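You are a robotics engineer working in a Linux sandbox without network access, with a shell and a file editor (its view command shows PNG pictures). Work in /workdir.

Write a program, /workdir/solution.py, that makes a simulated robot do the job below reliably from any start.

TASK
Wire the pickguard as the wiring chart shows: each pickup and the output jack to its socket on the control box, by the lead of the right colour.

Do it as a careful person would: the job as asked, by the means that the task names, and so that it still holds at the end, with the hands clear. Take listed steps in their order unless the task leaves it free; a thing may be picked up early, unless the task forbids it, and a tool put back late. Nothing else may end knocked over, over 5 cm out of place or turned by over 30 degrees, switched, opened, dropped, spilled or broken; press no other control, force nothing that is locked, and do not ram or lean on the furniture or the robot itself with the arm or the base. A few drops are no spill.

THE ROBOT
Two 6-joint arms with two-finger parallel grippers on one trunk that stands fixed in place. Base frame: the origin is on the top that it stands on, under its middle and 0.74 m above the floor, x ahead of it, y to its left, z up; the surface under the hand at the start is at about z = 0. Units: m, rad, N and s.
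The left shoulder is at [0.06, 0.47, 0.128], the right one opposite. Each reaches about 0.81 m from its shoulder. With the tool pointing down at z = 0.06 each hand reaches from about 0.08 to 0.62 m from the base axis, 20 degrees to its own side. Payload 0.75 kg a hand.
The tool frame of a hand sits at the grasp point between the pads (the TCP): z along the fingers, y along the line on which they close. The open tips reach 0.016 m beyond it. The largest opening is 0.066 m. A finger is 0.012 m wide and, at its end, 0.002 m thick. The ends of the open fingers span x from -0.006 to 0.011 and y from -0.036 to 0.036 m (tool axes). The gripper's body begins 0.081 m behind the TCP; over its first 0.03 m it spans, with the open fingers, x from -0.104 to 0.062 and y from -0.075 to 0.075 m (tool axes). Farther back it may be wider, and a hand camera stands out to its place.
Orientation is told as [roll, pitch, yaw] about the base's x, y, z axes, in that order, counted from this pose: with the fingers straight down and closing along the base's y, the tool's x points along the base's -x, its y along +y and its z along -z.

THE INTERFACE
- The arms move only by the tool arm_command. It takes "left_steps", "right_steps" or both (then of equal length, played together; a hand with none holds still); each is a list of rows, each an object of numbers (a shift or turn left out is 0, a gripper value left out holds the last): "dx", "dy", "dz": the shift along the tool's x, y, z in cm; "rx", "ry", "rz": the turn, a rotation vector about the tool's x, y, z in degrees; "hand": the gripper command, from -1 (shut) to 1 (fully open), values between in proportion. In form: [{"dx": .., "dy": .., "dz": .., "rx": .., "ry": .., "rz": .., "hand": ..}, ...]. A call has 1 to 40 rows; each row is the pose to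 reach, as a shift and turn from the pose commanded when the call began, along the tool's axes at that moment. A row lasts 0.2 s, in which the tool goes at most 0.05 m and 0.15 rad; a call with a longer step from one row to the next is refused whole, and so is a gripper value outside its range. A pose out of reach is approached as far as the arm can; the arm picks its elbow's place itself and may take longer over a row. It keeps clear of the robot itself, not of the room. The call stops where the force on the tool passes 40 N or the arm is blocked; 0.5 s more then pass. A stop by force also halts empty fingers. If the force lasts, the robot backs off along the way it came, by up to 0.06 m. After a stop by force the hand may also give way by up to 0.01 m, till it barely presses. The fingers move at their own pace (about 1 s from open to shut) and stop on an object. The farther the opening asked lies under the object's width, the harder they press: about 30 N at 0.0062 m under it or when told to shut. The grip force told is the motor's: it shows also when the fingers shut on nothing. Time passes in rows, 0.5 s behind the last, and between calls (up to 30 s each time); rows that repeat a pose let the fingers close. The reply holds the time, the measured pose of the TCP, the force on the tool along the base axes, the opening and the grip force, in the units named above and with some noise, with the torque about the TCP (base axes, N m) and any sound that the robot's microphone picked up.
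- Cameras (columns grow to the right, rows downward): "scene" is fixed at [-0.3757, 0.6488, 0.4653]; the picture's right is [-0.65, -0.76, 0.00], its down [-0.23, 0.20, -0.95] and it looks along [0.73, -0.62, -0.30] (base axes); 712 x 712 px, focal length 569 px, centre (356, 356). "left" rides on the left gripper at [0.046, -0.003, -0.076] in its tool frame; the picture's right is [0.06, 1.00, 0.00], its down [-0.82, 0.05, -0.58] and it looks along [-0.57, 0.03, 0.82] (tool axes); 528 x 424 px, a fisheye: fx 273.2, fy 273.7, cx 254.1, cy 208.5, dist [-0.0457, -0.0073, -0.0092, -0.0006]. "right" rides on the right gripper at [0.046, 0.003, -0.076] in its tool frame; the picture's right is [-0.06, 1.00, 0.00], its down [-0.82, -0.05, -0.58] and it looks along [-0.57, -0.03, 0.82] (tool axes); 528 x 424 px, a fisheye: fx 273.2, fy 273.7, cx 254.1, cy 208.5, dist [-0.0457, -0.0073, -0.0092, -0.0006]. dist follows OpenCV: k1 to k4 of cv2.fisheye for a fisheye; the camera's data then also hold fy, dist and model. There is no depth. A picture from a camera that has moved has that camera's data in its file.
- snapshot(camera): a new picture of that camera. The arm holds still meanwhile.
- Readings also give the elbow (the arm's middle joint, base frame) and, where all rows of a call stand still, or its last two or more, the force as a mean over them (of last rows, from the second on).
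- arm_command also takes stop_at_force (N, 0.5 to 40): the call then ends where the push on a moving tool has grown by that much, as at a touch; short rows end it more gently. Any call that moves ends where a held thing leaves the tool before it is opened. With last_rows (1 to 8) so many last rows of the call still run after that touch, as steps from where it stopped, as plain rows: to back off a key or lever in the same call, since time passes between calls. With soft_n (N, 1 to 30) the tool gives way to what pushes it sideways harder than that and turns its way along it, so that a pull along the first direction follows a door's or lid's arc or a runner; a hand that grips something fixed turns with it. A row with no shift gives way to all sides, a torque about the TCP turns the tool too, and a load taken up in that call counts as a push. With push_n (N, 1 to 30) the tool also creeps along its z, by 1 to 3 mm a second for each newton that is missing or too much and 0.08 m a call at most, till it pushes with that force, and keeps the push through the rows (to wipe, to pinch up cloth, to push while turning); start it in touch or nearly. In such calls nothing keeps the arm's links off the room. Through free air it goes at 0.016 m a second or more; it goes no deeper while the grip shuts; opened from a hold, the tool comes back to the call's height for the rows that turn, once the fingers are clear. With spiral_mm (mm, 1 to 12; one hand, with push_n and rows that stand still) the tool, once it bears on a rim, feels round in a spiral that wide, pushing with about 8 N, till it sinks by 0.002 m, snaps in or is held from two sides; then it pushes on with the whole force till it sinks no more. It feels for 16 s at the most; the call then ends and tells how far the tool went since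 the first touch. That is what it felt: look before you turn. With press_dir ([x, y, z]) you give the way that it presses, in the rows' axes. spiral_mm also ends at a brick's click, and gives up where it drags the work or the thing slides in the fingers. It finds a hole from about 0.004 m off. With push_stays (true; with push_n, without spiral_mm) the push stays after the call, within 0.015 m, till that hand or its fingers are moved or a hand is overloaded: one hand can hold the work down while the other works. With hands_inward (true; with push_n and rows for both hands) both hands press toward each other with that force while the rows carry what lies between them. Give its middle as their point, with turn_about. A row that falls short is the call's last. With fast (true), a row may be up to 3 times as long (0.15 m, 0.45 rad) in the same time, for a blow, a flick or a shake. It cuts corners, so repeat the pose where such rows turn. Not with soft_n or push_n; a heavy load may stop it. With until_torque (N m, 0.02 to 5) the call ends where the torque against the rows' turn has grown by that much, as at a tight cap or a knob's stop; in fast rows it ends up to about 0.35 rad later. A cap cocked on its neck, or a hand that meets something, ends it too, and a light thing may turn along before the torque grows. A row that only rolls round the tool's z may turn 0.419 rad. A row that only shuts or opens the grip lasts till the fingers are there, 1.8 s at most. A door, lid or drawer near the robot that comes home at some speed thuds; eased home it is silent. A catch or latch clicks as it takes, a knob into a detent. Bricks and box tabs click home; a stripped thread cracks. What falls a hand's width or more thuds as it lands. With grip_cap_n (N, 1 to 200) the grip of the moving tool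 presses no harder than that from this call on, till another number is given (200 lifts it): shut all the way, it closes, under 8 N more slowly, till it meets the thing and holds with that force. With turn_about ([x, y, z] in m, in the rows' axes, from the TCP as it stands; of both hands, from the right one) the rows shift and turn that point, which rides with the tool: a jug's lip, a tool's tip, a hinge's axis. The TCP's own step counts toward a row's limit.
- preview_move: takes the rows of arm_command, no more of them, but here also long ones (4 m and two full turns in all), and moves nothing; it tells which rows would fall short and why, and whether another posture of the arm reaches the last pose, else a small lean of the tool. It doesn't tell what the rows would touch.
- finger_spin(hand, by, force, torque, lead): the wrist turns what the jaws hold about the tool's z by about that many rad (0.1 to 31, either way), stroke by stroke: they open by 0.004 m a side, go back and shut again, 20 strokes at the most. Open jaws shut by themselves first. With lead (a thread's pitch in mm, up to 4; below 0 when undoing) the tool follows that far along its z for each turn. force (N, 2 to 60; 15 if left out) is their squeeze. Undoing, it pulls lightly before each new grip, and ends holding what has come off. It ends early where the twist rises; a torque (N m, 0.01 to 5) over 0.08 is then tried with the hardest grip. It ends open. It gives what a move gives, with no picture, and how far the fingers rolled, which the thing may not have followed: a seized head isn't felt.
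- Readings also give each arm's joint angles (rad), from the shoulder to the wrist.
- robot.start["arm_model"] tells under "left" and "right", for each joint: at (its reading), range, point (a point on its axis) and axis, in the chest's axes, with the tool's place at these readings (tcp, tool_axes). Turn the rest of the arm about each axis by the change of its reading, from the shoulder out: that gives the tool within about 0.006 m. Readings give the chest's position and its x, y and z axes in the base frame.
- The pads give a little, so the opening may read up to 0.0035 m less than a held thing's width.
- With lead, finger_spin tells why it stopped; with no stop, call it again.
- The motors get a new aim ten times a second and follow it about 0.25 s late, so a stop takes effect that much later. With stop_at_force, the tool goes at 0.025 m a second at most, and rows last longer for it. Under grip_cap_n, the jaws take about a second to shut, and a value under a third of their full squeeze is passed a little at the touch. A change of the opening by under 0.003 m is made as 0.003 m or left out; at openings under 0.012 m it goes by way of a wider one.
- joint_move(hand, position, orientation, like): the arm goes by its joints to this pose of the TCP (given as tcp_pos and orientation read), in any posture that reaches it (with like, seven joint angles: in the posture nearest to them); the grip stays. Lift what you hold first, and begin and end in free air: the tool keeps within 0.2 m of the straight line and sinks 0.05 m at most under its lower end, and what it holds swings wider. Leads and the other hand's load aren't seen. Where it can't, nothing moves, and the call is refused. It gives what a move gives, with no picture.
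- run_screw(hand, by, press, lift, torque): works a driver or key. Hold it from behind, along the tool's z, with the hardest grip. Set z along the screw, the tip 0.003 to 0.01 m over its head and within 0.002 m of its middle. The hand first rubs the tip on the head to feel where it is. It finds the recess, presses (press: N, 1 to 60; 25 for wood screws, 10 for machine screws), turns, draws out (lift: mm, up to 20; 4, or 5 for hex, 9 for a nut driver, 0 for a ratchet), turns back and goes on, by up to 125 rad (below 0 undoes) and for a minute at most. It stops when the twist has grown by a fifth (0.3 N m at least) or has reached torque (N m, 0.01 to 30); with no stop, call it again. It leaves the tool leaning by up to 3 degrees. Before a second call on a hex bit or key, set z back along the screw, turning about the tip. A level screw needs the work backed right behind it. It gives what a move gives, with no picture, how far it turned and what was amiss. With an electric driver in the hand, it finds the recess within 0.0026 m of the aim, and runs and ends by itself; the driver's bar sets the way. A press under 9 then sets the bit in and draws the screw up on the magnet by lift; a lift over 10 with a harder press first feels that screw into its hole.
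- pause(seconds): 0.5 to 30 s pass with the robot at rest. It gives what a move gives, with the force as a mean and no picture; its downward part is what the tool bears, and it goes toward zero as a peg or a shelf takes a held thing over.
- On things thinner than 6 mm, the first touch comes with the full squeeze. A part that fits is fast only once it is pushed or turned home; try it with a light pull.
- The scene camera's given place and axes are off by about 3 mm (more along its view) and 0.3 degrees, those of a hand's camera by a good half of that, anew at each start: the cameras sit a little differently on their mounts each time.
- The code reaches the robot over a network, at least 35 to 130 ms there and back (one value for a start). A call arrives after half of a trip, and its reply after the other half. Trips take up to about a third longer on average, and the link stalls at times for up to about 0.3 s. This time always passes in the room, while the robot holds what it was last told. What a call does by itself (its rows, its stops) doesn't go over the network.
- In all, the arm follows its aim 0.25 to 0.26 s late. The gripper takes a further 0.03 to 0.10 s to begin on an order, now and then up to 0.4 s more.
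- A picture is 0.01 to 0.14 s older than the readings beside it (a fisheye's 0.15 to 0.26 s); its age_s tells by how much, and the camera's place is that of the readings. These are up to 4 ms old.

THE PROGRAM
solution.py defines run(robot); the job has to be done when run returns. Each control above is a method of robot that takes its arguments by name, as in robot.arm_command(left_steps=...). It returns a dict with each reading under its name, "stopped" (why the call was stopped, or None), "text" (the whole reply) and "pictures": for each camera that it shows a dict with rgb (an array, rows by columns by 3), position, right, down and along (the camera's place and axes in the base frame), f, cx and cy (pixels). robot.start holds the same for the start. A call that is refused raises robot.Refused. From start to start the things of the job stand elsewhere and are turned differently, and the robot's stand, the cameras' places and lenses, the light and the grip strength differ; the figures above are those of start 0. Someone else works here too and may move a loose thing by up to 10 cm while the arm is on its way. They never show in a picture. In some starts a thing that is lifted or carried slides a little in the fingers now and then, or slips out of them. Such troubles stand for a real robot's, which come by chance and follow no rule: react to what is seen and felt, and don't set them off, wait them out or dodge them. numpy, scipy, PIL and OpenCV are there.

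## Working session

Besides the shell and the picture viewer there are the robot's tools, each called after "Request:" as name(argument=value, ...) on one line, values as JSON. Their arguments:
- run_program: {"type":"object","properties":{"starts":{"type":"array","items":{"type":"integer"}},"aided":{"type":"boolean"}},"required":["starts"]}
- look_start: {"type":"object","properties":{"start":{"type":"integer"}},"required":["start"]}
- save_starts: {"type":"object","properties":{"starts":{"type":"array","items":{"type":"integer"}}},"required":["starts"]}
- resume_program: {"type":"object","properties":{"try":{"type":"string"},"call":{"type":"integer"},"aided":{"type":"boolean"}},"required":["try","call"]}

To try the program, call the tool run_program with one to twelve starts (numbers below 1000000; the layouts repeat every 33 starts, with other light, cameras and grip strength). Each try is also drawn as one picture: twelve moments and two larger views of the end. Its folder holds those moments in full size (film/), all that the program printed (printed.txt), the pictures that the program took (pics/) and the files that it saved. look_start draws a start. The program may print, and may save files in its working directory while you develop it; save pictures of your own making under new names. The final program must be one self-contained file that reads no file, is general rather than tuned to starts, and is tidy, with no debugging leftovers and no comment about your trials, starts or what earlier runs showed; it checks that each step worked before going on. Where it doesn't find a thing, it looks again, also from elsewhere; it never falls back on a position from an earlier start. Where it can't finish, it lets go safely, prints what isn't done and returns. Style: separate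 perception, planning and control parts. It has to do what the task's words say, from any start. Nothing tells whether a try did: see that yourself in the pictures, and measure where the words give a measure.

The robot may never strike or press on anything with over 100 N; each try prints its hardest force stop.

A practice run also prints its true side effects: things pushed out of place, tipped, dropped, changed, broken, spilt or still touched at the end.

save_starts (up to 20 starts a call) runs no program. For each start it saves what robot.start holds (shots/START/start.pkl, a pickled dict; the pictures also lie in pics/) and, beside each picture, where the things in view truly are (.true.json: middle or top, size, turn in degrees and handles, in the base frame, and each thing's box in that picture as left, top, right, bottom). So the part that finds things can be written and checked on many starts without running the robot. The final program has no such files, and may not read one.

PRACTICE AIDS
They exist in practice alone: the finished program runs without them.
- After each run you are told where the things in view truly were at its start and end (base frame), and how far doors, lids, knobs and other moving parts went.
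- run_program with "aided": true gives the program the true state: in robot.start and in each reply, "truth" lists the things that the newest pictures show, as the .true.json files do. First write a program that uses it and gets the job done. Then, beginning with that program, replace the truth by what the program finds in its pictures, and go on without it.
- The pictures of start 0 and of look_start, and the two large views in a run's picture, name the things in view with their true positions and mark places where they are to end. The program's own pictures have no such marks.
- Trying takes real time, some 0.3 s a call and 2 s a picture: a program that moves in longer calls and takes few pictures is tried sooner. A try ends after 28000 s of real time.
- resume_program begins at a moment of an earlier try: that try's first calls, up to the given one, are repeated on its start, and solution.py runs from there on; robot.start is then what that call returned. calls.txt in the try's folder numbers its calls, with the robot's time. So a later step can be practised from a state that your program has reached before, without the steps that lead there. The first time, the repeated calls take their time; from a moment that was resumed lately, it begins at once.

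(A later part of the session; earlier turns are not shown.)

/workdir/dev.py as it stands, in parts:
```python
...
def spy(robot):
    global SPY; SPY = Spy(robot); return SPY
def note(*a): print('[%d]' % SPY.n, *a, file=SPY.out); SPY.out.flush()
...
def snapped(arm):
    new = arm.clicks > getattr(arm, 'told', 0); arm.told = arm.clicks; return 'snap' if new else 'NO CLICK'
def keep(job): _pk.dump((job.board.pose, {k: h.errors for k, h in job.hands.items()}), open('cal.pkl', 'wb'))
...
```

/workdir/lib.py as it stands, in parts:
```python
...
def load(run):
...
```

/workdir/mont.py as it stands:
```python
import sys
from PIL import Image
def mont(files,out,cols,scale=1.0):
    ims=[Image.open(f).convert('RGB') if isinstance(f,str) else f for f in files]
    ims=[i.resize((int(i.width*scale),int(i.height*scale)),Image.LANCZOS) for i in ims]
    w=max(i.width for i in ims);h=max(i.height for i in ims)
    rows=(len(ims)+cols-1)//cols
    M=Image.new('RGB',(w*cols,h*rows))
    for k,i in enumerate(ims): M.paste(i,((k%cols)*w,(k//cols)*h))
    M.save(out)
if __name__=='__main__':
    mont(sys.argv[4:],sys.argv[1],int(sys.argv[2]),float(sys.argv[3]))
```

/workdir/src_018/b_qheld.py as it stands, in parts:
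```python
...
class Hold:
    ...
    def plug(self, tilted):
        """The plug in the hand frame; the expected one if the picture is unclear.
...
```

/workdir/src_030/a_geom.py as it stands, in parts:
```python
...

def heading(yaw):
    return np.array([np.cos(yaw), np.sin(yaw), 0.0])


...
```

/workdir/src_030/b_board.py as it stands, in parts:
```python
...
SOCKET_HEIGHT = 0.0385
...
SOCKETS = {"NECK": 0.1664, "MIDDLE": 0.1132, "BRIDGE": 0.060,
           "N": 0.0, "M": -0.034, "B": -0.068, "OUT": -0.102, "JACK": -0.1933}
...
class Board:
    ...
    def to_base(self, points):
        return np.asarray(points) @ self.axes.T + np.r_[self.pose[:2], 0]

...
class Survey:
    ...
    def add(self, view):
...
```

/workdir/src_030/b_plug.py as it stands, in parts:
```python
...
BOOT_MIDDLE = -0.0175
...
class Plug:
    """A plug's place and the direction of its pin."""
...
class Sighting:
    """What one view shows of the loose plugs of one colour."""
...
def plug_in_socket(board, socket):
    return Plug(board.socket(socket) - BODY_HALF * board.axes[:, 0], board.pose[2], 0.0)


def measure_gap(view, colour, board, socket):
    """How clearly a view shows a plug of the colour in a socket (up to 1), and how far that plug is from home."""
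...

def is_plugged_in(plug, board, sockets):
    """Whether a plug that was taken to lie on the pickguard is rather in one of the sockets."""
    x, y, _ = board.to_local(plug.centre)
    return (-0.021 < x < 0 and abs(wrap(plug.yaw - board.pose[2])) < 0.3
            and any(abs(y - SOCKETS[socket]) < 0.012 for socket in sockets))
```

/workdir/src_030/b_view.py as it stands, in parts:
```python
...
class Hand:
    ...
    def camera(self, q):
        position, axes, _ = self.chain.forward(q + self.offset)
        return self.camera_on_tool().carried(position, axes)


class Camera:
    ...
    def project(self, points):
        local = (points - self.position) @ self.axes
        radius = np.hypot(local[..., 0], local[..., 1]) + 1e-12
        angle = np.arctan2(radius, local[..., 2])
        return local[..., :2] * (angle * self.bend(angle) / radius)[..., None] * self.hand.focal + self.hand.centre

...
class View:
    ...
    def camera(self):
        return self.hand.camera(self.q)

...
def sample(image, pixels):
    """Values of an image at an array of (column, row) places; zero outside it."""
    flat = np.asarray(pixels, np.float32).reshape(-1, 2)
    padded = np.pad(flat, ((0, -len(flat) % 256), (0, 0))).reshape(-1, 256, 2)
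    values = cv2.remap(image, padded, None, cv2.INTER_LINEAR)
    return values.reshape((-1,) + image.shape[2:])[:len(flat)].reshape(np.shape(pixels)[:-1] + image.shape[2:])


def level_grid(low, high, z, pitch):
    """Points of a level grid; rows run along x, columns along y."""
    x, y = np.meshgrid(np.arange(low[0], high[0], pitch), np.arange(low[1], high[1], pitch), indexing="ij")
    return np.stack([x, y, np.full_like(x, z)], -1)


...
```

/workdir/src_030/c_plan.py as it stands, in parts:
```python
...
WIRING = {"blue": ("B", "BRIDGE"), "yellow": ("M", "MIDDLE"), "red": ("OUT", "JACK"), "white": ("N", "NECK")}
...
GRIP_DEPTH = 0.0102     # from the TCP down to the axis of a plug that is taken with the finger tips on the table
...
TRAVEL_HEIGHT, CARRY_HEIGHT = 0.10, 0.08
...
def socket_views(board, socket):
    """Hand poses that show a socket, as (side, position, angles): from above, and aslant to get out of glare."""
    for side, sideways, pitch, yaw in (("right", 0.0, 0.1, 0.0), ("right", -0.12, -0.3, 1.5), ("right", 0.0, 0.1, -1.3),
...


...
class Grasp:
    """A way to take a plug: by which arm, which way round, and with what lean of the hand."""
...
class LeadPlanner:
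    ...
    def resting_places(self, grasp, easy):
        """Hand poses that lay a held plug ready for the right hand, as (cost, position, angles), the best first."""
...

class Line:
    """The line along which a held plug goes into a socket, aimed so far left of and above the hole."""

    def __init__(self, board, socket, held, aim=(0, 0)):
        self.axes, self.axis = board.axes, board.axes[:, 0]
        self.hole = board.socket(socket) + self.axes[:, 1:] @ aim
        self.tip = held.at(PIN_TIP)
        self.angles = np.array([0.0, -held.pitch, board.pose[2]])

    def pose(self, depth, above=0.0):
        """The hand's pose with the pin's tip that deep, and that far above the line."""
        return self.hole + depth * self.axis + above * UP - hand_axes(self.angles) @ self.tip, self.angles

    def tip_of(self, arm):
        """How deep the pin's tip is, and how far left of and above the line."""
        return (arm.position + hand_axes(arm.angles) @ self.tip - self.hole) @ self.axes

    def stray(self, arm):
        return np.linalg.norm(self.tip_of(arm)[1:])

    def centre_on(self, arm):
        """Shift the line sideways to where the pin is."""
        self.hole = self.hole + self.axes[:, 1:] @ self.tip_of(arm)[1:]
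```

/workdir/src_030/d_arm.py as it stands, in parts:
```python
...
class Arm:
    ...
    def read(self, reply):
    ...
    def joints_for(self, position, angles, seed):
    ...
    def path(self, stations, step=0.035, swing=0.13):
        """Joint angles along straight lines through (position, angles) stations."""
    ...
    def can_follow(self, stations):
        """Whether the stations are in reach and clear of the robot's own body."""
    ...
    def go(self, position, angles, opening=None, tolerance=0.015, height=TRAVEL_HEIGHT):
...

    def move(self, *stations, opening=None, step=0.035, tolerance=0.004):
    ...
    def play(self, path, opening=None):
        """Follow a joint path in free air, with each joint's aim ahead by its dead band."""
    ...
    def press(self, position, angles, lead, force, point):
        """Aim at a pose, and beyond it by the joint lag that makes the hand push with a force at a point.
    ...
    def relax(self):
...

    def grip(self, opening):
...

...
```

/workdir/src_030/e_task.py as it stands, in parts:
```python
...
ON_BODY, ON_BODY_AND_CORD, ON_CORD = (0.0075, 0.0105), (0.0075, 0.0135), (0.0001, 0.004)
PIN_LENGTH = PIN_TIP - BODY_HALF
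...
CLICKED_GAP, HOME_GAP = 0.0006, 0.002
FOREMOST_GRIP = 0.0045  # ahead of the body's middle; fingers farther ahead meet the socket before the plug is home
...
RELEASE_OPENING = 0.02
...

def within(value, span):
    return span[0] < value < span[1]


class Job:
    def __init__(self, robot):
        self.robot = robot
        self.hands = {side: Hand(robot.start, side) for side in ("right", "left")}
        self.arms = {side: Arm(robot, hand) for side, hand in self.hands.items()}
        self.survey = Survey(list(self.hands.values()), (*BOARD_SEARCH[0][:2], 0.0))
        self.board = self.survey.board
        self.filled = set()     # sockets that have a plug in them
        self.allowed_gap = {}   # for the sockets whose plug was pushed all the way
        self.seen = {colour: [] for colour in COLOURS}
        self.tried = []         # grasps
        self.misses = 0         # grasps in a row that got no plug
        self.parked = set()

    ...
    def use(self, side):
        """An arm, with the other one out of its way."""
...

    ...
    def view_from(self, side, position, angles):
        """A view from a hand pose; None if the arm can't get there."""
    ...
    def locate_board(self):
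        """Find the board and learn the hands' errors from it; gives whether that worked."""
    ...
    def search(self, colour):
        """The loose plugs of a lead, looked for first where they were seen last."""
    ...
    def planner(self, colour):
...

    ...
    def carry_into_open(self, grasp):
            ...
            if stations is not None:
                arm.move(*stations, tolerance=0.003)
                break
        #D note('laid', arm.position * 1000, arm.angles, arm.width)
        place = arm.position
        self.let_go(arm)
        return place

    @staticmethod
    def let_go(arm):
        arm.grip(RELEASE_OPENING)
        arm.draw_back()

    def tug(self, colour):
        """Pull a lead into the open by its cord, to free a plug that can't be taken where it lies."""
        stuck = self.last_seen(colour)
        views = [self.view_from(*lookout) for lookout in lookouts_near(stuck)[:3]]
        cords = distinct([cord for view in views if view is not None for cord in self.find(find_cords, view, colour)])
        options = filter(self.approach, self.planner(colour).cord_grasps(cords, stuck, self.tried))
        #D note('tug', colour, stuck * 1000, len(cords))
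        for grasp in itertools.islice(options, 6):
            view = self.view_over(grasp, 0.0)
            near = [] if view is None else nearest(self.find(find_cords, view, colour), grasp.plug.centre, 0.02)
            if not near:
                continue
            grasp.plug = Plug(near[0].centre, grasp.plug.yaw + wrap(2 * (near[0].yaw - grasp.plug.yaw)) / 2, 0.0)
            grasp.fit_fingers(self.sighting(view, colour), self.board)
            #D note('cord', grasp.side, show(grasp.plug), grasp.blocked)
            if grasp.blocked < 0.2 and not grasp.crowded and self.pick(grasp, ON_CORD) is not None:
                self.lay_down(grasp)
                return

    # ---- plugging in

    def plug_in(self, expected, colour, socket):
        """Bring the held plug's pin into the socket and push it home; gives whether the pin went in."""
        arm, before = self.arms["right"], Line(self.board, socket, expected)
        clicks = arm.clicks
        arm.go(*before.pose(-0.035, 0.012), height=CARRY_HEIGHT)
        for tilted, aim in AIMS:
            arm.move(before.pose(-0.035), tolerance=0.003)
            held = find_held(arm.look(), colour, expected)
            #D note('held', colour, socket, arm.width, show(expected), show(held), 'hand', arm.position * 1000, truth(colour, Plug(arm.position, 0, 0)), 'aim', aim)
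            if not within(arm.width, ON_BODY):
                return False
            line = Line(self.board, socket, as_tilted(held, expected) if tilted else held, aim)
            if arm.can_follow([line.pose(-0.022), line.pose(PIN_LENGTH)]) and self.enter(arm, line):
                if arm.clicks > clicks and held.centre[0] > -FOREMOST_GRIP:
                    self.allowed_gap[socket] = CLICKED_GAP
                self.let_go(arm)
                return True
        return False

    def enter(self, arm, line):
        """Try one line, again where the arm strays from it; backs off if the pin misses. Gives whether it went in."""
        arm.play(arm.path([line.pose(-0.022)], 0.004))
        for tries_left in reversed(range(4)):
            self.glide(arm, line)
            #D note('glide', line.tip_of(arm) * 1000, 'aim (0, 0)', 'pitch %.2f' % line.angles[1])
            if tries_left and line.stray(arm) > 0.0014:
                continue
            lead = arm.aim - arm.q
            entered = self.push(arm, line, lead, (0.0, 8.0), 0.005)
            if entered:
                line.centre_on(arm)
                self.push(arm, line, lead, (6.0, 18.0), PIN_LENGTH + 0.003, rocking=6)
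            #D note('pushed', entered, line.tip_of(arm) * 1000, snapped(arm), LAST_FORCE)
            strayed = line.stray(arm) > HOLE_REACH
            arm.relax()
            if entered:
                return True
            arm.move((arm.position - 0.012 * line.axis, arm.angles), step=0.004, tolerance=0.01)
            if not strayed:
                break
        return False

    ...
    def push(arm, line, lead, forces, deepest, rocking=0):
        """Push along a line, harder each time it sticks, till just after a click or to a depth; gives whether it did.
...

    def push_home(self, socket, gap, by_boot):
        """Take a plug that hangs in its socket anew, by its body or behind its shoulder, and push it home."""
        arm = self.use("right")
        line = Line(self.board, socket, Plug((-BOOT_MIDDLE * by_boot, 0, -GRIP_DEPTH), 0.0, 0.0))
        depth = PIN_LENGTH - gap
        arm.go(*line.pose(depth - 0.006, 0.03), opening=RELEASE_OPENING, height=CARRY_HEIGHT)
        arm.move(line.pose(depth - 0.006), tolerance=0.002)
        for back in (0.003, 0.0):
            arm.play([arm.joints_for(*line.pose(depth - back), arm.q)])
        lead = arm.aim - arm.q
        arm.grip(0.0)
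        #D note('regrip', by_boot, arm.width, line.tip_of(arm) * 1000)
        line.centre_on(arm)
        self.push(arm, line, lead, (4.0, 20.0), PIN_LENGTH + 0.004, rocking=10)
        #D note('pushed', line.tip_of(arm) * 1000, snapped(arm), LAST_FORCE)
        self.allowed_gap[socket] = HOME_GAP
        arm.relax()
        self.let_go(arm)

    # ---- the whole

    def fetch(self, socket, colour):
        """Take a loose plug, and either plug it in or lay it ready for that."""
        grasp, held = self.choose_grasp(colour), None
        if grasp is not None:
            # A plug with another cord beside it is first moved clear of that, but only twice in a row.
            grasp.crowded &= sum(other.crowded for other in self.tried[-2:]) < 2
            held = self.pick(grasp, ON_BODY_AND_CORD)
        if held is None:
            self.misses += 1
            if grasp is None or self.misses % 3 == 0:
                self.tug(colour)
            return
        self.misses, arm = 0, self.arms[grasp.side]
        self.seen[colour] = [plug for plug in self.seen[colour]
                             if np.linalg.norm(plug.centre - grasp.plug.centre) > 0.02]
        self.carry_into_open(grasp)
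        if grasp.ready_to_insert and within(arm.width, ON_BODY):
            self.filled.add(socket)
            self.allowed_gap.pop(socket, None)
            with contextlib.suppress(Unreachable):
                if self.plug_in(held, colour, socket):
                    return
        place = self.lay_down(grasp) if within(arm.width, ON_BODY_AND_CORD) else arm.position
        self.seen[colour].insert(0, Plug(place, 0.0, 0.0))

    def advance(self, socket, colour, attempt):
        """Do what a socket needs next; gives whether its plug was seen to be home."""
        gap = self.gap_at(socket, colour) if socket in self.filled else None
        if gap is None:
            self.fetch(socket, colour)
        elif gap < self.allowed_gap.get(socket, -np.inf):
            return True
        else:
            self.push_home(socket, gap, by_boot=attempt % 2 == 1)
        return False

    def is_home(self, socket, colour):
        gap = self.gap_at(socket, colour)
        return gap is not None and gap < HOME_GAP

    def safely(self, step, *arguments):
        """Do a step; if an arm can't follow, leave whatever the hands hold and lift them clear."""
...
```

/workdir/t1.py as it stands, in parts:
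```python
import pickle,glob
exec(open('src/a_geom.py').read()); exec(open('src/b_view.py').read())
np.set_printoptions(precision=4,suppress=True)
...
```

```bash
cd /workdir && grep -H -E "gap NECK" runs/030_start0/trace.txt runs/030_start29/trace.txt | cut -c1-160; python3 t25.py 023 025 | grep -v snaps | cut -c1-200; cat t18.py; cat lib.py | head -40
```

```text
runs/030_start0/trace.txt:[928] gap NECK [ 6.56  0.24 16.76] [0.82]
runs/030_start0/trace.txt:[960] gap NECK [ -1.12   1.04 -63.85] [0.63]
runs/030_start0/trace.txt:[965] gap NECK [  7.43   1.18 -54.17] [1.]
runs/030_start0/trace.txt:[988] gap NECK [ -0.94  -0.03 -26.52] [0.79]
runs/030_start0/trace.txt:[1020] gap NECK [ -1.32   0.22 -27.82] [0.77]
runs/030_start29/trace.txt:[777] gap NECK [ 5.15 -0.22 11.88] [0.94]
runs/030_start29/trace.txt:[803] gap NECK [-0.96  0.56  4.31] [0.97]
runs/030_start29/trace.txt:[839] gap NECK [-1.54  0.4  15.78] [0.91]
025_start23 372 M true gap 1.5 seen 0.5 0.94 True
025_start23 1018 M true gap 1.5 seen 0.75 1.0 True
(-0.5, True) 100 [-1.3  -1.11 -0.57  0.27  0.63]
(0.5, True) 221 [-1.7  -1.26 -0.48  0.3   0.74]
(1.5, True) 2 [0.5  0.51 0.62 0.74 0.75]
(5.5, False) 11 [3.94 4.26 5.32 6.14 6.14]
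(6.5, False) 2 [6.41 6.45 6.76 7.08 7.12]
Counter({'snap': 158})
from lib import *
run=sys.argv[1]; colour=sys.argv[2]; socket=sys.argv[3]
L,H,V,b=load(run); ims=[]
for n in map(int,sys.argv[4:]):
    v=min(V,key=lambda v:abs(v.n-n)); s=Sighting(v,colour)
    c=v.camera.project(plug_in_socket(b,socket).centre).round().astype(int)
    r=60; sl=np.s_[max(c[1]-r,0):c[1]+r,max(c[0]-r,0):c[0]+r]
    im=cv2.resize(v.rgb[sl],None,fx=4,fy=4,interpolation=cv2.INTER_CUBIC).clip(0,255).astype(np.uint8)
    m=cv2.resize(np.dstack([s.maps[colour][sl]*255]*3),None,fx=4,fy=4).astype(np.uint8)
    ims+=[im,m]; print(v.n,measure_gap(v,colour,b,socket))
save(ims,4)
import pickle,glob,sys,time,os
for f in ("a_geom","b_view","b_board","b_plug","b_qheld","c_plan"):
    if os.path.exists(f'/workdir/src/{f}.py'): exec(open(f'/workdir/src/{f}.py').read())
np.set_printoptions(precision=2,suppress=True,linewidth=200)
def dots(im,pts,col,k=2,r=1.1):
    for p in np.reshape(pts,(-1,2)): cv2.circle(im,tuple((((p+.5)*k-.5)*16).clip(-9e4,9e4).astype(int).tolist()),int(16*r),col,-1,cv2.LINE_AA,4)
def big(v,k=2): return cv2.resize(v.rgb,None,fx=k,fy=k,interpolation=cv2.INTER_CUBIC).clip(0,255).astype(np.uint8)
def save(ims,cols=2,name='v/m.png'):
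    h=max(i.shape[0] for i in ims); w=max(i.shape[1] for i in ims); ims=[np.pad(i,((0,h-i.shape[0]),(0,w-i.shape[1]),(0,0))) for i in ims]
    ims+=[0*ims[0]]*(-len(ims)%cols); cv2.imwrite('/workdir/'+name,np.vstack([np.hstack(ims[i:i+cols]) for i in range(0,len(ims),cols)])[...,::-1])
def load(run):
    L=pickle.load(open(f'/workdir/runs/{run}/log.pkl','rb')); S=L[0][2]; H={k:Hand(S,k) for k in ('right','left')}; last=S; V=[]
    for i,(n,k,r) in enumerate(L):
        if 'right_tcp_pos' in r: last=r
        if n=='snapshot' and k['camera'] in H:
            s=k['camera']; v=View(H[s],r['pictures'][s],np.array(last[s+'_joint angles'])[MOVING_JOINTS],last[s+'_gripper_width']); v.n=i; v.truth=r.get('truth'); v.width=last[s+'_gripper_width']; V.append(v)
    b=None
    if os.path.exists(f'/workdir/runs/{run}/cal.pkl'):
        p,e=pickle.load(open(f'/workdir/runs/{run}/cal.pkl','rb')); b=Board(p)
        for k in H: H[k].errors=e[k]
    return L,H,V,b
```

```bash
cd /workdir && python3 - <<'E'
import re
def sub(f,a,b):
    s=open(f).read(); assert s.count(a)==1,(f,a,s.count(a)); open(f,'w').write(s.replace(a,b))
sub('src/b_plug.py','''def is_plugged_in(''','''def cord_at_socket(view, colour, board, socket):
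    """How clearly a view shows another lead's cord along a socket's face, on both sides of its plug; up to 1."""
    sighting = Sighting(view, colour, board)
    beside = level_grid((-0.006, 0.0065), (0.0001, 0.009), SOCKET_HEIGHT - 0.003, 0.001)
    sides = board.to_base(np.array([beside, beside * [1, -1, 1]]) + [0, SOCKETS[socket], 0])
    return sample(sighting.other_leads, sighting.camera.project(sides)).max(1).mean(1).min()


def is_plugged_in(''')
E
cat > t27.py <<'E'
from lib import *
import re,collections
C={s:c for c,e in WIRING.items() for s in e}; R=collections.defaultdict(list)
for pre in sys.argv[1:]:
  for d in sorted(glob.glob(f'runs/{pre}*/log.pkl')):
    run=d.split('/')[1]; L,H,V,b=load(run); V={v.n:v for v in V}
    for l in open(f'runs/{run}/trace.txt'):
        m=re.match(r'\[(\d+)\] gap (\S+) ',l)
        if m:
            n,s=int(m[1]),m[2]; c=cord_at_socket(V[n],C[s],b,s); R[s].append(c)
            if c>0.3: print(run,n,s,round(float(c),2))
for s in R: print(s,len(R[s]),np.percentile(R[s],[50,90,100]))
E
python3 t27.py 030 025 023
```

```text
B 56 [0.   0.01 0.2 ]
BRIDGE 57 [0.   0.03 0.15]
M 59 [0. 0. 0.]
MIDDLE 60 [0. 0. 0.]
OUT 57 [0. 0. 0.]
JACK 58 [0.   0.05 0.18]
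N 67 [0.   0.   0.25]
NECK 83 [0. 0. 0.]
```

```bash
cd /workdir && sed -n '/def gap_at/,/# ---- taking/p' src/e_task.py; sed -n '/# ---- plugging in/,$p' src/e_task.py | grep -n -B2 -A2 '#D' | cut -c1-200 | head -70
```

```text
    def gap_at(self, socket, colour):
        """Look at a socket: how far its plug is from home, or None if it has none."""
        clearness, gap = 0.0, None
        for pose in socket_views(self.board, socket):
            view = self.view_from(*pose)
            if view is not None:
                clearness, gap = max((clearness, gap), measure_gap(view, colour, self.board, socket),
                                     key=lambda result: result[0])
            if clearness > 0.75:
                break
        if clearness < 0.45:
            self.filled.discard(socket)
            return None
        self.filled.add(socket)
        return gap

    # ---- taking and laying down
9-            arm.move(before.pose(-0.035), tolerance=0.003)
10-            held = find_held(arm.look(), colour, expected)
11:            #D note('held', colour, socket, arm.width, show(expected), show(held), 'hand', arm.position * 1000, truth(colour, Plug(arm.position, 0, 0)), 'aim', aim)
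12-            if not within(arm.width, ON_BODY):
13-                return False
--
25-        for tries_left in reversed(range(4)):
26-            self.glide(arm, line)
27:            #D note('glide', line.tip_of(arm) * 1000, 'aim (0, 0)', 'pitch %.2f' % line.angles[1])
28-            if tries_left and line.stray(arm) > 0.0014:
29-                continue
--
33-                line.centre_on(arm)
34-                self.push(arm, line, lead, (6.0, 18.0), PIN_LENGTH + 0.003, rocking=6)
35:            #D note('pushed', entered, line.tip_of(arm) * 1000, snapped(arm), LAST_FORCE)
36-            strayed = line.stray(arm) > HOLE_REACH
37-            arm.relax()
--
64-            pressing = arm.press(*line.pose(before + 0.002), lead, line.axes @ np.r_[force, steering], line.hole)
65-            tip = line.tip_of(arm)
66:            #D global LAST_FORCE; LAST_FORCE = force; note('  push', force, steering, tip * 1000, arm.reply['right_force'], arm.width, arm.reply.get('heard', ''))
67-            if clicked or tip[0] > deepest:
68-                return True
--
89-        lead = arm.aim - arm.q
90-        arm.grip(0.0)
91:        #D note('regrip', by_boot, arm.width, line.tip_of(arm) * 1000)
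92-        line.centre_on(arm)
93-        self.push(arm, line, lead, (4.0, 20.0), PIN_LENGTH + 0.004, rocking=10)
94:        #D note('pushed', line.tip_of(arm) * 1000, snapped(arm), LAST_FORCE)
95-        self.allowed_gap[socket] = HOME_GAP
96-        arm.relax()
--
144-            return step(*arguments)
145-        except (Unreachable, self.robot.Refused):
146:            #D import traceback; note(traceback.format_exc())
147-            for side in self.arms.keys() - self.parked:
148-                with contextlib.suppress(Unreachable, self.robot.Refused):
--
165-            if not undone:
166-                break
167:            #D break
168-        return [f"the {colour} plug is not home in {socket}" for socket, colour in undone]
169-
170-
171-def run(robot):
172:    #D robot = spy(robot)
173-    job = Job(robot)
174-    undone = job.do()
```

```bash
cd /workdir && python3 - <<'E'
def sub(f,a,b):
    s=open(f).read(); assert s.count(a)==1,(f,a,s.count(a)); open(f,'w').write(s.replace(a,b))
T='src/e_task.py'
sub('src/c_plan.py','''class Line:
''','''def is_spanned(socket, filled):
    """Whether a lead that is plugged in at both ends runs across the way to a socket."""
    return any({first, second} <= filled and within(SOCKETS[socket], sorted((SOCKETS[first], SOCKETS[second])))
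               for first, second in WIRING.values())


class Line:
''')
sub(T,'''def within(value, span):
    return span[0] < value < span[1]


class Job:
''','''class Seat:
    """What was heard, seen and done at a socket since its plug went in."""

    def __init__(self, clicked=False, hindered=True):
        self.clicked = clicked
        self.hindered = hindered    # whether the fingers may have kept the plug from going all the way
        self.pushes = 0             # after the plug was taken anew
        self.pinching = False       # whether another cord is caught between plug and socket

    @property
    def allowed_gap(self):
        """The gap up to which the plug counts as home; one that never clicked is first pushed a few more times."""
        if self.pushes >= (1 if self.clicked else 3):
            return HOME_GAP
        return CLICKED_GAP if self.clicked and not self.hindered else -np.inf


class Job:
''')
sub('src/a_geom.py','''def heading(yaw):''','''def within(value, span):
    return span[0] < value < span[1]


def heading(yaw):''')
sub(T,'''        self.allowed_gap = {}   # for the sockets whose plug was pushed all the way
''','''        self.seats = {socket: Seat() for socket in SOCKETS}
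        self.unplugged = []     # sockets whose plug was pulled out again
''')
sub(T,'''        clearness, gap = 0.0, None
        for pose in socket_views(self.board, socket):
            view = self.view_from(*pose)
            if view is not None:
                clearness, gap = max((clearness, gap), measure_gap(view, colour, self.board, socket),
                                     key=lambda result: result[0])
''','''        clearness, gap, cord = 0.0, None, 0.0
        for pose in socket_views(self.board, socket):
            view = self.view_from(*pose)
            if view is not None:
                clearness, gap = max((clearness, gap), measure_gap(view, colour, self.board, socket),
                                     key=lambda result: result[0])
                cord = max(cord, cord_at_socket(view, colour, self.board, socket))
                #D note('cord', socket, cord)
''')
sub(T,'''        self.filled.add(socket)
        return gap
''','''        self.filled.add(socket)
        self.seats[socket].pinching = cord > 0.6 and gap > 0
        return gap
''')
sub(T,'''            if arm.can_follow([line.pose(-0.022), line.pose(PIN_LENGTH)]) and self.enter(arm, line):
                if arm.clicks > clicks and held.centre[0] > -FOREMOST_GRIP:
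                    self.allowed_gap[socket] = CLICKED_GAP
                self.let_go(arm)
''','''            if not arm.can_follow([line.pose(-0.022), line.pose(PIN_LENGTH)]):
                continue
            self.close_in(arm, line, hopping=is_spanned(socket, self.filled))
            if self.enter(arm, line):
                self.seats[socket] = Seat(arm.clicks > clicks, hindered=held.centre[0] < -FOREMOST_GRIP)
                self.let_go(arm)
''')
sub(T,'''    def enter(self, arm, line):
        """Try one line, again where the arm strays from it; backs off if the pin misses. Gives whether it went in."""
        arm.play(arm.path([line.pose(-0.022)], 0.004))
''','''    @staticmethod
    def close_in(arm, line, hopping):
        """Bring the pin near the socket: along the line, or in a hop, so as not to shove a cord ahead of the plug."""
        #D hopping = hopping and not globals().get('NO_HOP'); globals()['NO_HOP'] = False
        hop = [line.pose(-0.035, 0.028), line.pose(-0.012, 0.028), line.pose(-0.012, 0.008), line.pose(-0.012)]
        if hopping and arm.can_follow(hop):
            arm.play(arm.path(hop, 0.008))
        else:
            arm.play(arm.path([line.pose(-0.022)], 0.004))

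    def enter(self, arm, line):
        """Try one line, again where the arm strays from it; backs off if the pin misses. Gives whether it went in."""
''')
s=open(T).read()
a=s.index('    def push_home('); b=s.index('    # ---- the whole')
s=s[:a]+'''    @staticmethod
    def pull(arm, line):
        """Pull a plug straight out of its socket, harder each time it sticks; gives whether it came."""
        force = 4.0
        while force <= 16 and line.tip_of(arm)[0] > -0.002 and within(arm.width, ON_BODY):
            before = line.tip_of(arm)[0]
            arm.press(*line.pose(before - 0.002), 0.0, -force * line.axis, line.hole)
            force += 2 * (before - line.tip_of(arm)[0] < 0.0007)
            #D note('  pull', force, line.tip_of(arm) * 1000, arm.reply['right_force'], arm.width, arm.reply.get('heard', ''))
        arm.relax()
        return line.tip_of(arm)[0] < 0 and within(arm.width, ON_BODY)

    def take_anew(self, socket, gap, held):
        """Take a plug that is in its socket, so as to hold it as given; gives its line and the joints' lead."""
        arm, line, depth = self.use("right"), Line(self.board, socket, held), PIN_LENGTH - gap
        arm.go(*line.pose(depth - 0.006, 0.03), opening=RELEASE_OPENING, height=CARRY_HEIGHT)
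        arm.move(line.pose(depth - 0.006), tolerance=0.002)
        for back in (0.003, 0.0):
            arm.play([arm.joints_for(*line.pose(depth - back), arm.q)])
        lead = arm.aim - arm.q
        arm.grip(0.0)
        #D note('regrip', held.centre[0] > 0, arm.width, line.tip_of(arm) * 1000)
        line.centre_on(arm)
        return line, lead

    def push_home(self, socket, gap, by_boot):
        """Take a plug that hangs in its socket, by its body or behind its shoulder, and push it home."""
        arm, seat = self.arms["right"], self.seats[socket]
        line, lead = self.take_anew(socket, gap, Plug((-BOOT_MIDDLE * by_boot, 0, -GRIP_DEPTH), 0.0, 0.0))
        clicks = arm.clicks
        self.push(arm, line, lead, (4.0, 20.0), PIN_LENGTH + 0.004, rocking=10)
        #D note('pushed', line.tip_of(arm) * 1000, snapped(arm), LAST_FORCE)
        seat.clicked |= arm.clicks > clicks
        seat.pushes += 1
        arm.relax()
        self.let_go(arm)

    def plug_in_anew(self, socket, colour, gap):
        """Pull a plug out to free the cord that it has caught, and plug it in again."""
        arm, held = self.arms["right"], Plug((0, 0, -GRIP_DEPTH), 0.0, 0.0)
        self.unplugged.append(socket)
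        line, _ = self.take_anew(socket, gap, held)
        self.seats[socket] = Seat()
        if not self.pull(arm, line):
            self.let_go(arm)
            return
        self.filled.discard(socket)
        arm.move(line.pose(-0.035), tolerance=0.01)
        grasp = Grasp("right", plug_in_socket(self.board, socket), False, 0, self.board.pose[2])
        grasp.places = self.planner(colour).resting_places(grasp, 0.0)
        self.deliver(grasp, held, socket, colour)

'''+s[b:]
open(T,'w').write(s)
sub(T,'''        self.misses, arm = 0, self.arms[grasp.side]
''','''        self.misses = 0
''')
sub(T,'''        self.carry_into_open(grasp)
        if grasp.ready_to_insert and within(arm.width, ON_BODY):
            self.filled.add(socket)
            self.allowed_gap.pop(socket, None)
''','''        self.carry_into_open(grasp)
        self.deliver(grasp, held, socket, colour)

    def deliver(self, grasp, held, socket, colour):
        """Plug in what a grasp holds; lay it down if it isn't held ready for that, or doesn't go in."""
        arm = self.arms[grasp.side]
        if grasp.ready_to_insert and within(arm.width, ON_BODY):
            self.filled.add(socket)
            self.seats[socket] = Seat()
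''')
sub(T,'''        elif gap < self.allowed_gap.get(socket, -np.inf):
''','''        elif self.seats[socket].pinching and self.unplugged.count(socket) < 3:
            self.plug_in_anew(socket, colour, gap)
        elif gap < self.seats[socket].allowed_gap:
''')
sub(T,'''        return gap is not None and gap < HOME_GAP
''','''        return gap is not None and gap < HOME_GAP and not self.seats[socket].pinching
''')
E
sed -n '/def fetch/,/def advance/p' src/e_task.py
cat > mk2.py <<'E'
# resume experiment for runs of a final build: embeds shots/START/start.pkl and surveys anew
import sys,pickle,base64,subprocess,zlib
st,exp=sys.argv[1:3]
S=dict(pickle.load(open(f'/workdir/shots/{st}/start.pkl','rb'))); S.pop('truth',None)
S['pictures']={k:{a:b for a,b in v.items() if a!='rgb'} for k,v in S['pictures'].items()}
blob=base64.b64encode(zlib.compress(pickle.dumps(S))).decode()
code=f'''
import base64,zlib
def resumed(robot):
    S=_pk.loads(zlib.decompress(base64.b64decode({blob!r})))
    robot=spy(robot); now=robot.pause(seconds=0.5); robot.start=S; robot.log[0]=('start',{{}},S)
    job=Job(robot)
    for k,a in job.arms.items(): a.read(now); a.aim=a.q.copy()
    job.locate_board(); keep(job)
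    return job
'''+open(exp).read()
subprocess.run(['python3','/workdir/build.py','dev',code]+sys.argv[3:],check=True)
E
cat > x/e7.py <<'E'
def _run(robot):
    job=resumed(robot)
    job.filled={'B','BRIDGE'}|set(FILLED)
    for socket in ('M',):
        for attempt in range(6):
            if job.safely(job.advance,socket,'yellow',attempt): break
    job.safely(job.is_home,'M','yellow')
    job.view_from('right',(0.31,-0.18,0.14),(0,0.3,0))
E
python3 mk2.py 134 x/e7.py "FILLED=['M']"
```

```text
    def fetch(self, socket, colour):
        """Take a loose plug, and either plug it in or lay it ready for that."""
        grasp, held = self.choose_grasp(colour), None
        if grasp is not None:
            # A plug with another cord beside it is first moved clear of that, but only twice in a row.
            grasp.crowded &= sum(other.crowded for other in self.tried[-2:]) < 2
            held = self.pick(grasp, ON_BODY_AND_CORD)
        if held is None:
            self.misses += 1
            if grasp is None or self.misses % 3 == 0:
                self.tug(colour)
            return
        self.misses = 0
        self.seen[colour] = [plug for plug in self.seen[colour]
                             if np.linalg.norm(plug.centre - grasp.plug.centre) > 0.02]
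        self.carry_into_open(grasp)
        self.deliver(grasp, held, socket, colour)

    def deliver(self, grasp, held, socket, colour):
        """Plug in what a grasp holds; lay it down if it isn't held ready for that, or doesn't go in."""
        arm = self.arms[grasp.side]
        if grasp.ready_to_insert and within(arm.width, ON_BODY):
            self.filled.add(socket)
            self.seats[socket] = Seat()
            with contextlib.suppress(Unreachable):
                if self.plug_in(held, colour, socket):
                    return
        place = self.lay_down(grasp) if within(arm.width, ON_BODY_AND_CORD) else arm.position
        self.seen[colour].insert(0, Plug(place, 0.0, 0.0))

    def advance(self, socket, colour, attempt):
```

Request:
resume_program(try="033_start134", call=379, aided=true)

```text
start 134: the program ran to its end; ended at 454 s after 138 calls; force stops 0; side effects: none; picture: runs/035_start134/film.png
truly, at the start (base frame, m): white lead middle [0.266, 0.059, 0.002]; white plug middle [0.167, 0.023, 0.005], turned 83.0 degrees; white plug middle [0.172, 0.065, 0.005], turned 83.0 degrees; yellow lead middle [0.2, -0.143, 0.002]; yellow plug middle [0.206, -0.05, 0.005], turned -17.0 degrees; yellow plug middle [0.246, -0.063, 0.005], turned -17.0 degrees; blue lead middle [0.228, -0.375, 0.002]; blue plug middle [0.249, -0.297, 0.005], turned -30.0 degrees; blue plug middle [0.286, -0.318, 0.005], turned -30.0 degrees; red lead middle [0.481, -0.466, 0.002]; red plug middle [0.413, -0.5, 0.005], turned 100.0 degrees; red plug middle [0.405, -0.458, 0.005], turned 100.0 degrees; long tone bar middle [0.315, 0.37, 0.007], turned 0.0 degrees; bridge plate middle [0.435, 0.31, 0.01], turned 0.0 degrees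; plate rest middle [0.435, 0.31, 0.004], turned -90.0 degrees; short tone bar middle [0.305, 0.33, 0.006], turned 0.0 degrees
truly, at the end (base frame, m): white lead middle [0.266, 0.059, 0.002]; white plug middle [0.167, 0.023, 0.005], turned 83.0 degrees; white plug middle [0.172, 0.065, 0.005], turned 83.0 degrees; yellow lead middle [0.264, -0.173, 0.012]; yellow plug middle [0.209, -0.051, 0.005], turned 9.0 degrees; yellow plug middle [0.394, -0.2, 0.039], turned -90.0 degrees; blue lead middle [0.367, -0.186, 0.04]; blue plug middle [0.393, -0.106, 0.038], turned 91.0 degrees; blue plug middle [0.394, -0.234, 0.038], turned -90.0 degrees; red lead middle [0.481, -0.466, 0.002]; red plug middle [0.413, -0.5, 0.005], turned 100.0 degrees; red plug middle [0.405, -0.458, 0.005], turned 100.0 degrees; long tone bar middle [0.315, 0.37, 0.007], turned 0.0 degrees; short tone bar middle [0.305, 0.33, 0.006], turned 0.0 degrees; finger brace middle [0.29, 0.29, 0.005], turned 0.0 degrees; finger brace middle [0.295, 0.255, 0.005], turned -2.0 degrees
```

```bash
cd /workdir && cut -c1-170 runs/035_start134/trace.txt | tail -45; python3 - <<'E'
from PIL import Image, ImageDraw
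from mont import mont
import glob
fs=sorted(glob.glob('runs/035_start134/pics/*_right.png'))[-6:]
ims=[]
for f in fs:
    im=Image.open(f).convert('RGB'); ImageDraw.Draw(im).text((3,3),f[-14:],fill=(255,255,0)); ims.append(im)
mont(ims,'v/m.png',3)
E
```

```text
[84] cord M 1.0
[90] regrip False 0.0091 [11.64 -0.38 -0.39]
[91]   torque 1.25 0.92
[91]   pull 6.0 [11.31 -0.04  0.12] [11.3, 6.3, 1.4] 0.0091 
[92]   torque 1.82 1.25
[92]   pull 8.0 [11.22 -0.03  0.15] [11.4, 5.3, -0.3] 0.0091 
[93]   torque 1.88 1.76
[93]   pull 8.0 [ 6.07  0.06 -0.73] [7.4, 0.6, 2.7] 0.0091 
[94]   torque 0.09 0.02
[94]   pull 8.0 [-9.41  7.18 -5.94] [7.8, 6.4, -0.7] 0.0091 
[101] held yellow M 0.0091 (0.0 0.0 -10.2 y0 p0.0 s0.00) (-1.8 1.2 -7.3 y0 p0.0 s0.84) hand [ 342.21 -201.93   47.86] TRUE [ 345. -199.   38.] y-1 t95 aim (0, 0)
[109] glide [-2.78 -0.23  0.23] aim (0, 0) pitch 0.11
[110]   torque -0.19 -0.60
[110]   push 0.0 [0. 0.] [-0.78  0.46 -0.56] [-8.7, -5.4, -0.8] 0.0091 
[111]   torque -0.32 -0.21
[111]   push 0.0 [0. 0.] [-0.31  0.87 -0.32] [-10.4, -7.8, 1.0] 0.0091 
[112]   torque -0.82 -1.24
[112]   push 2.0 [0. 0.] [0.17 0.63 0.09] [-12.5, -6.4, 1.3] 0.0091 
[113]   torque -1.14 -1.17
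[113]   push 4.0 [0. 0.] [2.35 0.48 0.2 ] [-11.8, -6.0, 1.0] 0.0091 
[114]   torque -1.36 -1.26
[114]   push 4.0 [0. 0.] [3.31 0.62 0.07] [-14.2, -7.5, 1.1] 0.0091 
[115]   torque -1.33 -1.09
[115]   push 4.0 [0. 0.] [5.31 0.66 0.11] [-9.9, -4.6, 0.7] 0.0091 
[116]   torque -1.82 -1.74
[116]   push 6.0 [0. 0.] [ 6.28 -0.    0.09] [-11.9, -4.5, 2.2] 0.0091 
[117]   torque -1.87 -1.62
[117]   push 6.0 [0. 0.] [ 6.49 -0.08  0.1 ] [-16.0, -8.0, 1.2] 0.0091 
[118]   torque -2.39 -1.90
[118]   push 8.0 [0. 0.] [ 7.3   0.16 -0.16] [-17.6, -8.3, 2.1] 0.0091 
[119]   torque -2.43 -2.52
[119]   push 8.0 [0. 0.] [ 7.72  0.21 -0.16] [-20.9, -9.0, 1.9] 0.0091 
[120]   torque -2.96 -2.91
[120]   push 10.0 [0. 0.] [ 8.32 -0.11 -0.03] [-23.1, -9.3, 1.7] 0.0091 
[121]   torque -3.54 -3.21
[121]   push 12.0 [0. 0.] [ 8.51 -0.11 -0.08] [-21.1, -7.1, 2.0] 0.0091 
[122]   torque -3.79 -3.64
[122]   push 14.0 [0. 0.] [12.47 -0.19 -0.12] [-24.8, -8.6, -0.5] 0.0091 snap
[123]   torque -4.19 -4.11
[123]   push 14.0 [0. 0.] [12.64 -0.03 -0.68] [-29.3, -10.5, 1.7] 0.0091 
[123] pushed True [12.64 -0.03 -0.68] snap 14.0
[130] gap M [-0.52  0.24 -9.88] [1.]
[130] cord M 0.0
[134] gap M [ -0.64   0.01 -12.56] [1.]
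[134] cord M 0.0
```

View /workdir/v/m.png

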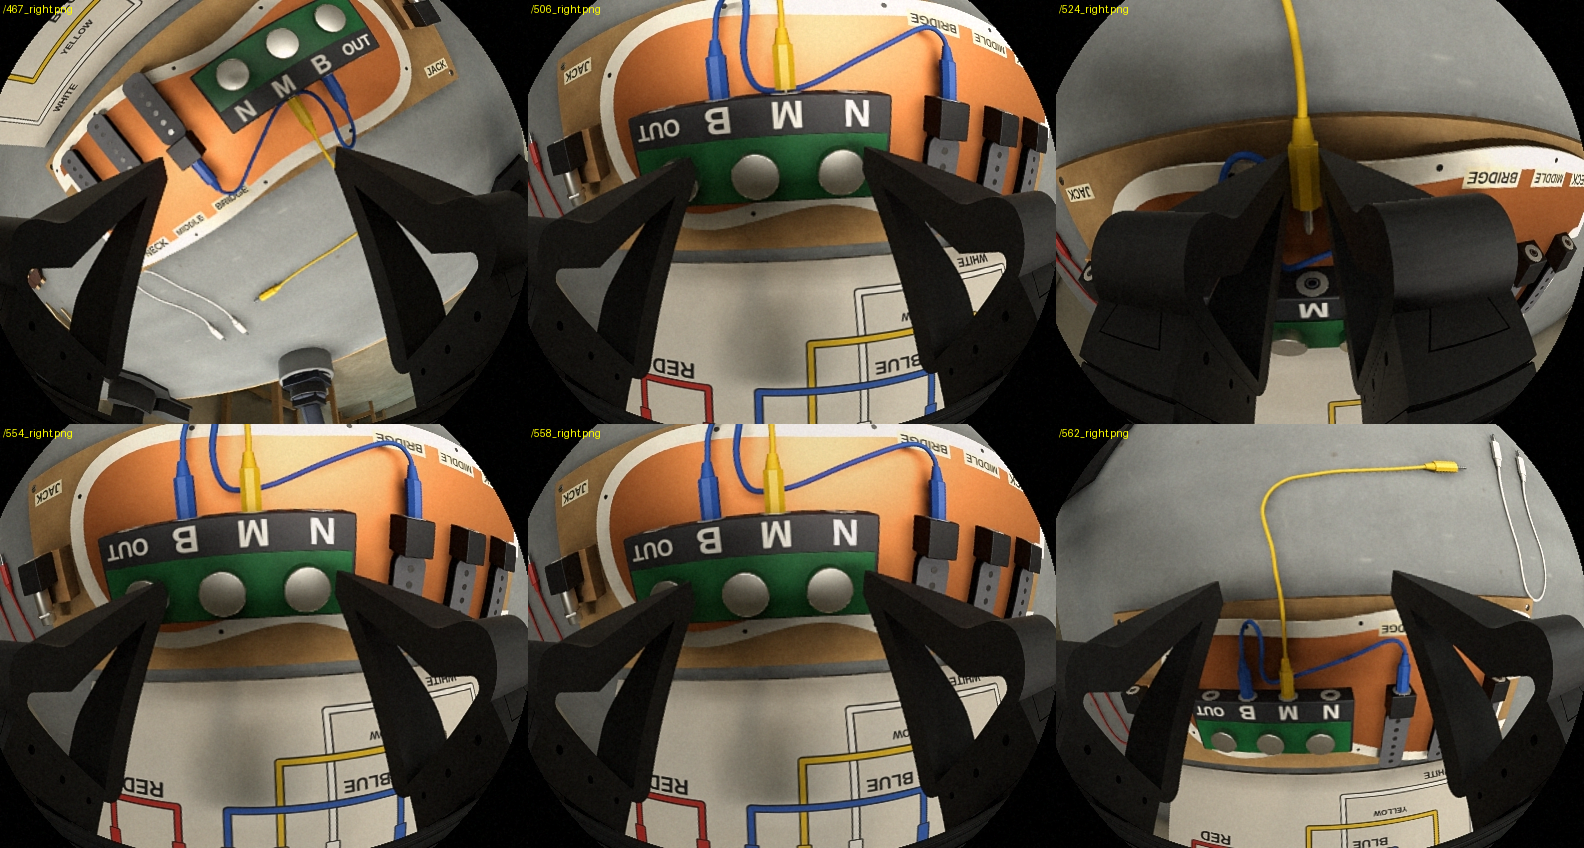

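```bash
cd /workdir && cat > x/e8.py <<'E'
def _run(robot):
    job=resumed(robot)
    job.filled={'B','BRIDGE'}
    for socket,colour in (('M','yellow'),('MIDDLE','yellow'),('N','white')):
        for attempt in range(6):
            if job.safely(job.advance,socket,colour,attempt): break
    job.safely(job.is_home,'M','yellow')
    job.view_from('right',(0.31,-0.18,0.14),(0,0.3,0))
E
python3 mk2.py 134 x/e8.py
```

```text
(no output)
```

Request:
resume_program(try="033_start134", call=296, aided=true)

```text
start 134: the program ran to its end; ended at 622 s after 427 calls; force stops 0; side effects: none; picture: runs/036_start134/film.png
truly, at the start (base frame, m): white lead middle [0.266, 0.059, 0.002]; white plug middle [0.167, 0.023, 0.005], turned 83.0 degrees; white plug middle [0.172, 0.065, 0.005], turned 83.0 degrees; yellow lead middle [0.2, -0.143, 0.002]; yellow plug middle [0.206, -0.05, 0.005], turned -17.0 degrees; yellow plug middle [0.246, -0.063, 0.005], turned -17.0 degrees; blue lead middle [0.228, -0.375, 0.002]; blue plug middle [0.249, -0.297, 0.005], turned -30.0 degrees; blue plug middle [0.286, -0.318, 0.005], turned -30.0 degrees; red lead middle [0.481, -0.466, 0.002]; red plug middle [0.413, -0.5, 0.005], turned 100.0 degrees; red plug middle [0.405, -0.458, 0.005], turned 100.0 degrees; long tone bar middle [0.315, 0.37, 0.007], turned 0.0 degrees; bridge plate middle [0.435, 0.31, 0.01], turned 0.0 degrees; plate rest middle [0.435, 0.31, 0.004], turned -90.0 degrees; short tone bar middle [0.305, 0.33, 0.006], turned 0.0 degrees
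truly, at the end (base frame, m): white lead middle [0.29, -0.087, 0.019]; white plug middle [0.156, 0.001, 0.005], turned -115.0 degrees; white plug middle [0.393, -0.166, 0.039], turned -90.0 degrees; yellow lead middle [0.313, -0.126, 0.02]; yellow plug middle [0.394, -0.053, 0.038], turned -90.0 degrees; yellow plug middle [0.393, -0.2, 0.039], turned -90.0 degrees; blue lead middle [0.369, -0.185, 0.04]; blue plug middle [0.393, -0.106, 0.038], turned 91.0 degrees; blue plug middle [0.394, -0.234, 0.038], turned -90.0 degrees; red lead middle [0.481, -0.466, 0.002]; red plug middle [0.413, -0.5, 0.005], turned 100.0 degrees; red plug middle [0.405, -0.458, 0.005], turned 100.0 degrees; long tone bar middle [0.315, 0.37, 0.007], turned 0.0 degrees; short tone bar middle [0.305, 0.33, 0.006], turned 0.0 degrees; finger brace middle [0.29, 0.29, 0.005], turned 0.0 degrees; finger brace middle [0.295, 0.255, 0.005], turned -2.0 degrees
```

```bash
cd /workdir && grep -v -E "torque|  push|  pull" runs/036_start134/trace.txt | grep -E "held|glide|pushed|gap|cord|regrip|Trace" | cut -c1-150; python3 - <<'E'
from PIL import Image, ImageDraw
from mont import mont
import glob,re
from lib import *
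L,H,V,b=load('036_start134')
ns=[int(re.match(r'\[(\d+)\]',l)[1]) for l in open('runs/036_start134/trace.txt') if re.search(r'\] (gap|held) (\w+ )?[MN] ',l)]
ims=[]
for v in V:
    if v.n in ns:
        im=Image.fromarray(v.rgb.astype('uint8')).crop((64,0,464,330)); ImageDraw.Draw(im).text((3,3),str(v.n),fill=(255,255,0)); ims.append(im)
mont(ims[:8],'v/m.png',4)
E
```

```text
[118] held yellow M 0.0091 (-1.1 0.0 -10.2 y0 p0.4 s0.00) (-1.4 1.0 -10.2 y0 p0.4 s0.82) hand [ 341.77 -202.15   48.78] TRUE [ 343. -199.   39.] y0 t9
[127] glide [-1.61  0.27  0.19] aim (0, 0) pitch -0.01
[153] pushed True [16.25  0.11 -0.24] NO CLICK 18.0
[160] gap M [1.77 0.14 3.57] [1.]
[160] cord M 1.0
[166] regrip False 0.0091 [12.02 -0.54 -0.34]
[181] held yellow M 0.0091 (0.0 0.0 -10.2 y0 p0.0 s0.00) (-2.2 1.2 -5.7 y0 p0.0 s0.87) hand [ 342.21 -202.75   48.39] TRUE [ 345. -200.   39.] y0 t97 
[189] glide [-2.88 -0.21 -0.11] aim (0, 0) pitch 0.18
[206] pushed True [12.78 -0.15 -0.15] snap 18.0
[213] gap M [-0.32  0.22 -2.39] [1.]
[213] cord M 0.0
[250] held yellow MIDDLE 0.0091 (0.8 0.0 -10.2 y0 p-0.2 s0.00) (0.8 0.7 -10.2 y0 p-0.2 s0.82) hand [341.44 -54.89  48.9 ] TRUE [345. -52.  39.] y1 t90
[257] glide [-1.25 -0.75 -0.02] aim (0, 0) pitch 0.00
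[262] pushed False [-0.38  2.03  0.87] NO CLICK 8.0
[267] held yellow MIDDLE 0.0091 (0.8 0.0 -10.2 y0 p-0.2 s0.00) (0.8 0.7 -10.2 y0 p-0.2 s0.84) hand [340.34 -52.88  49.09] TRUE [344. -50.  39.] y0 t91
[275] glide [-4.02 -1.15 -2.33] aim (0, 0) pitch 0.00
[280] glide [-3.32  0.16 -0.73] aim (0, 0) pitch 0.00
[283] pushed False [-0.93 -3.35 -2.85] NO CLICK 2.0
[291] glide [-3.26 -0.08  0.42] aim (0, 0) pitch 0.00
[306] pushed True [13.56 -0.3  -0.06] snap 14.0
[313] gap MIDDLE [ 0.3  -0.11 -6.84] [1.]
[313] cord MIDDLE 0.0
[357] held white N 0.0091 (-0.1 0.0 -10.2 y0 p-0.1 s0.00) (2.6 0.8 -12.0 y0 p-0.1 s0.94) hand [ 342.95 -168.26   48.01] TRUE [ 347. -165.   37.] y0 t9
[365] glide [-2.39 -0.57  0.45] aim (0, 0) pitch -0.07
[388] pushed True [12.03  0.12  0.01] NO CLICK 18.0
[395] gap N [ 5.91 -0.12  7.85] [0.86]
[395] cord N 0.0
[403] regrip True 0.0091 [10.17  1.34  1.94]
[412] pushed [21.13 -2.47  1.86] snap 18.0
[419] gap N [-0.02  0.47 12.01] [0.99]
[419] cord N 0.0014734814
[423] gap M [-0.31  0.17 -8.17] [1.]
[423] cord M 0.0
```

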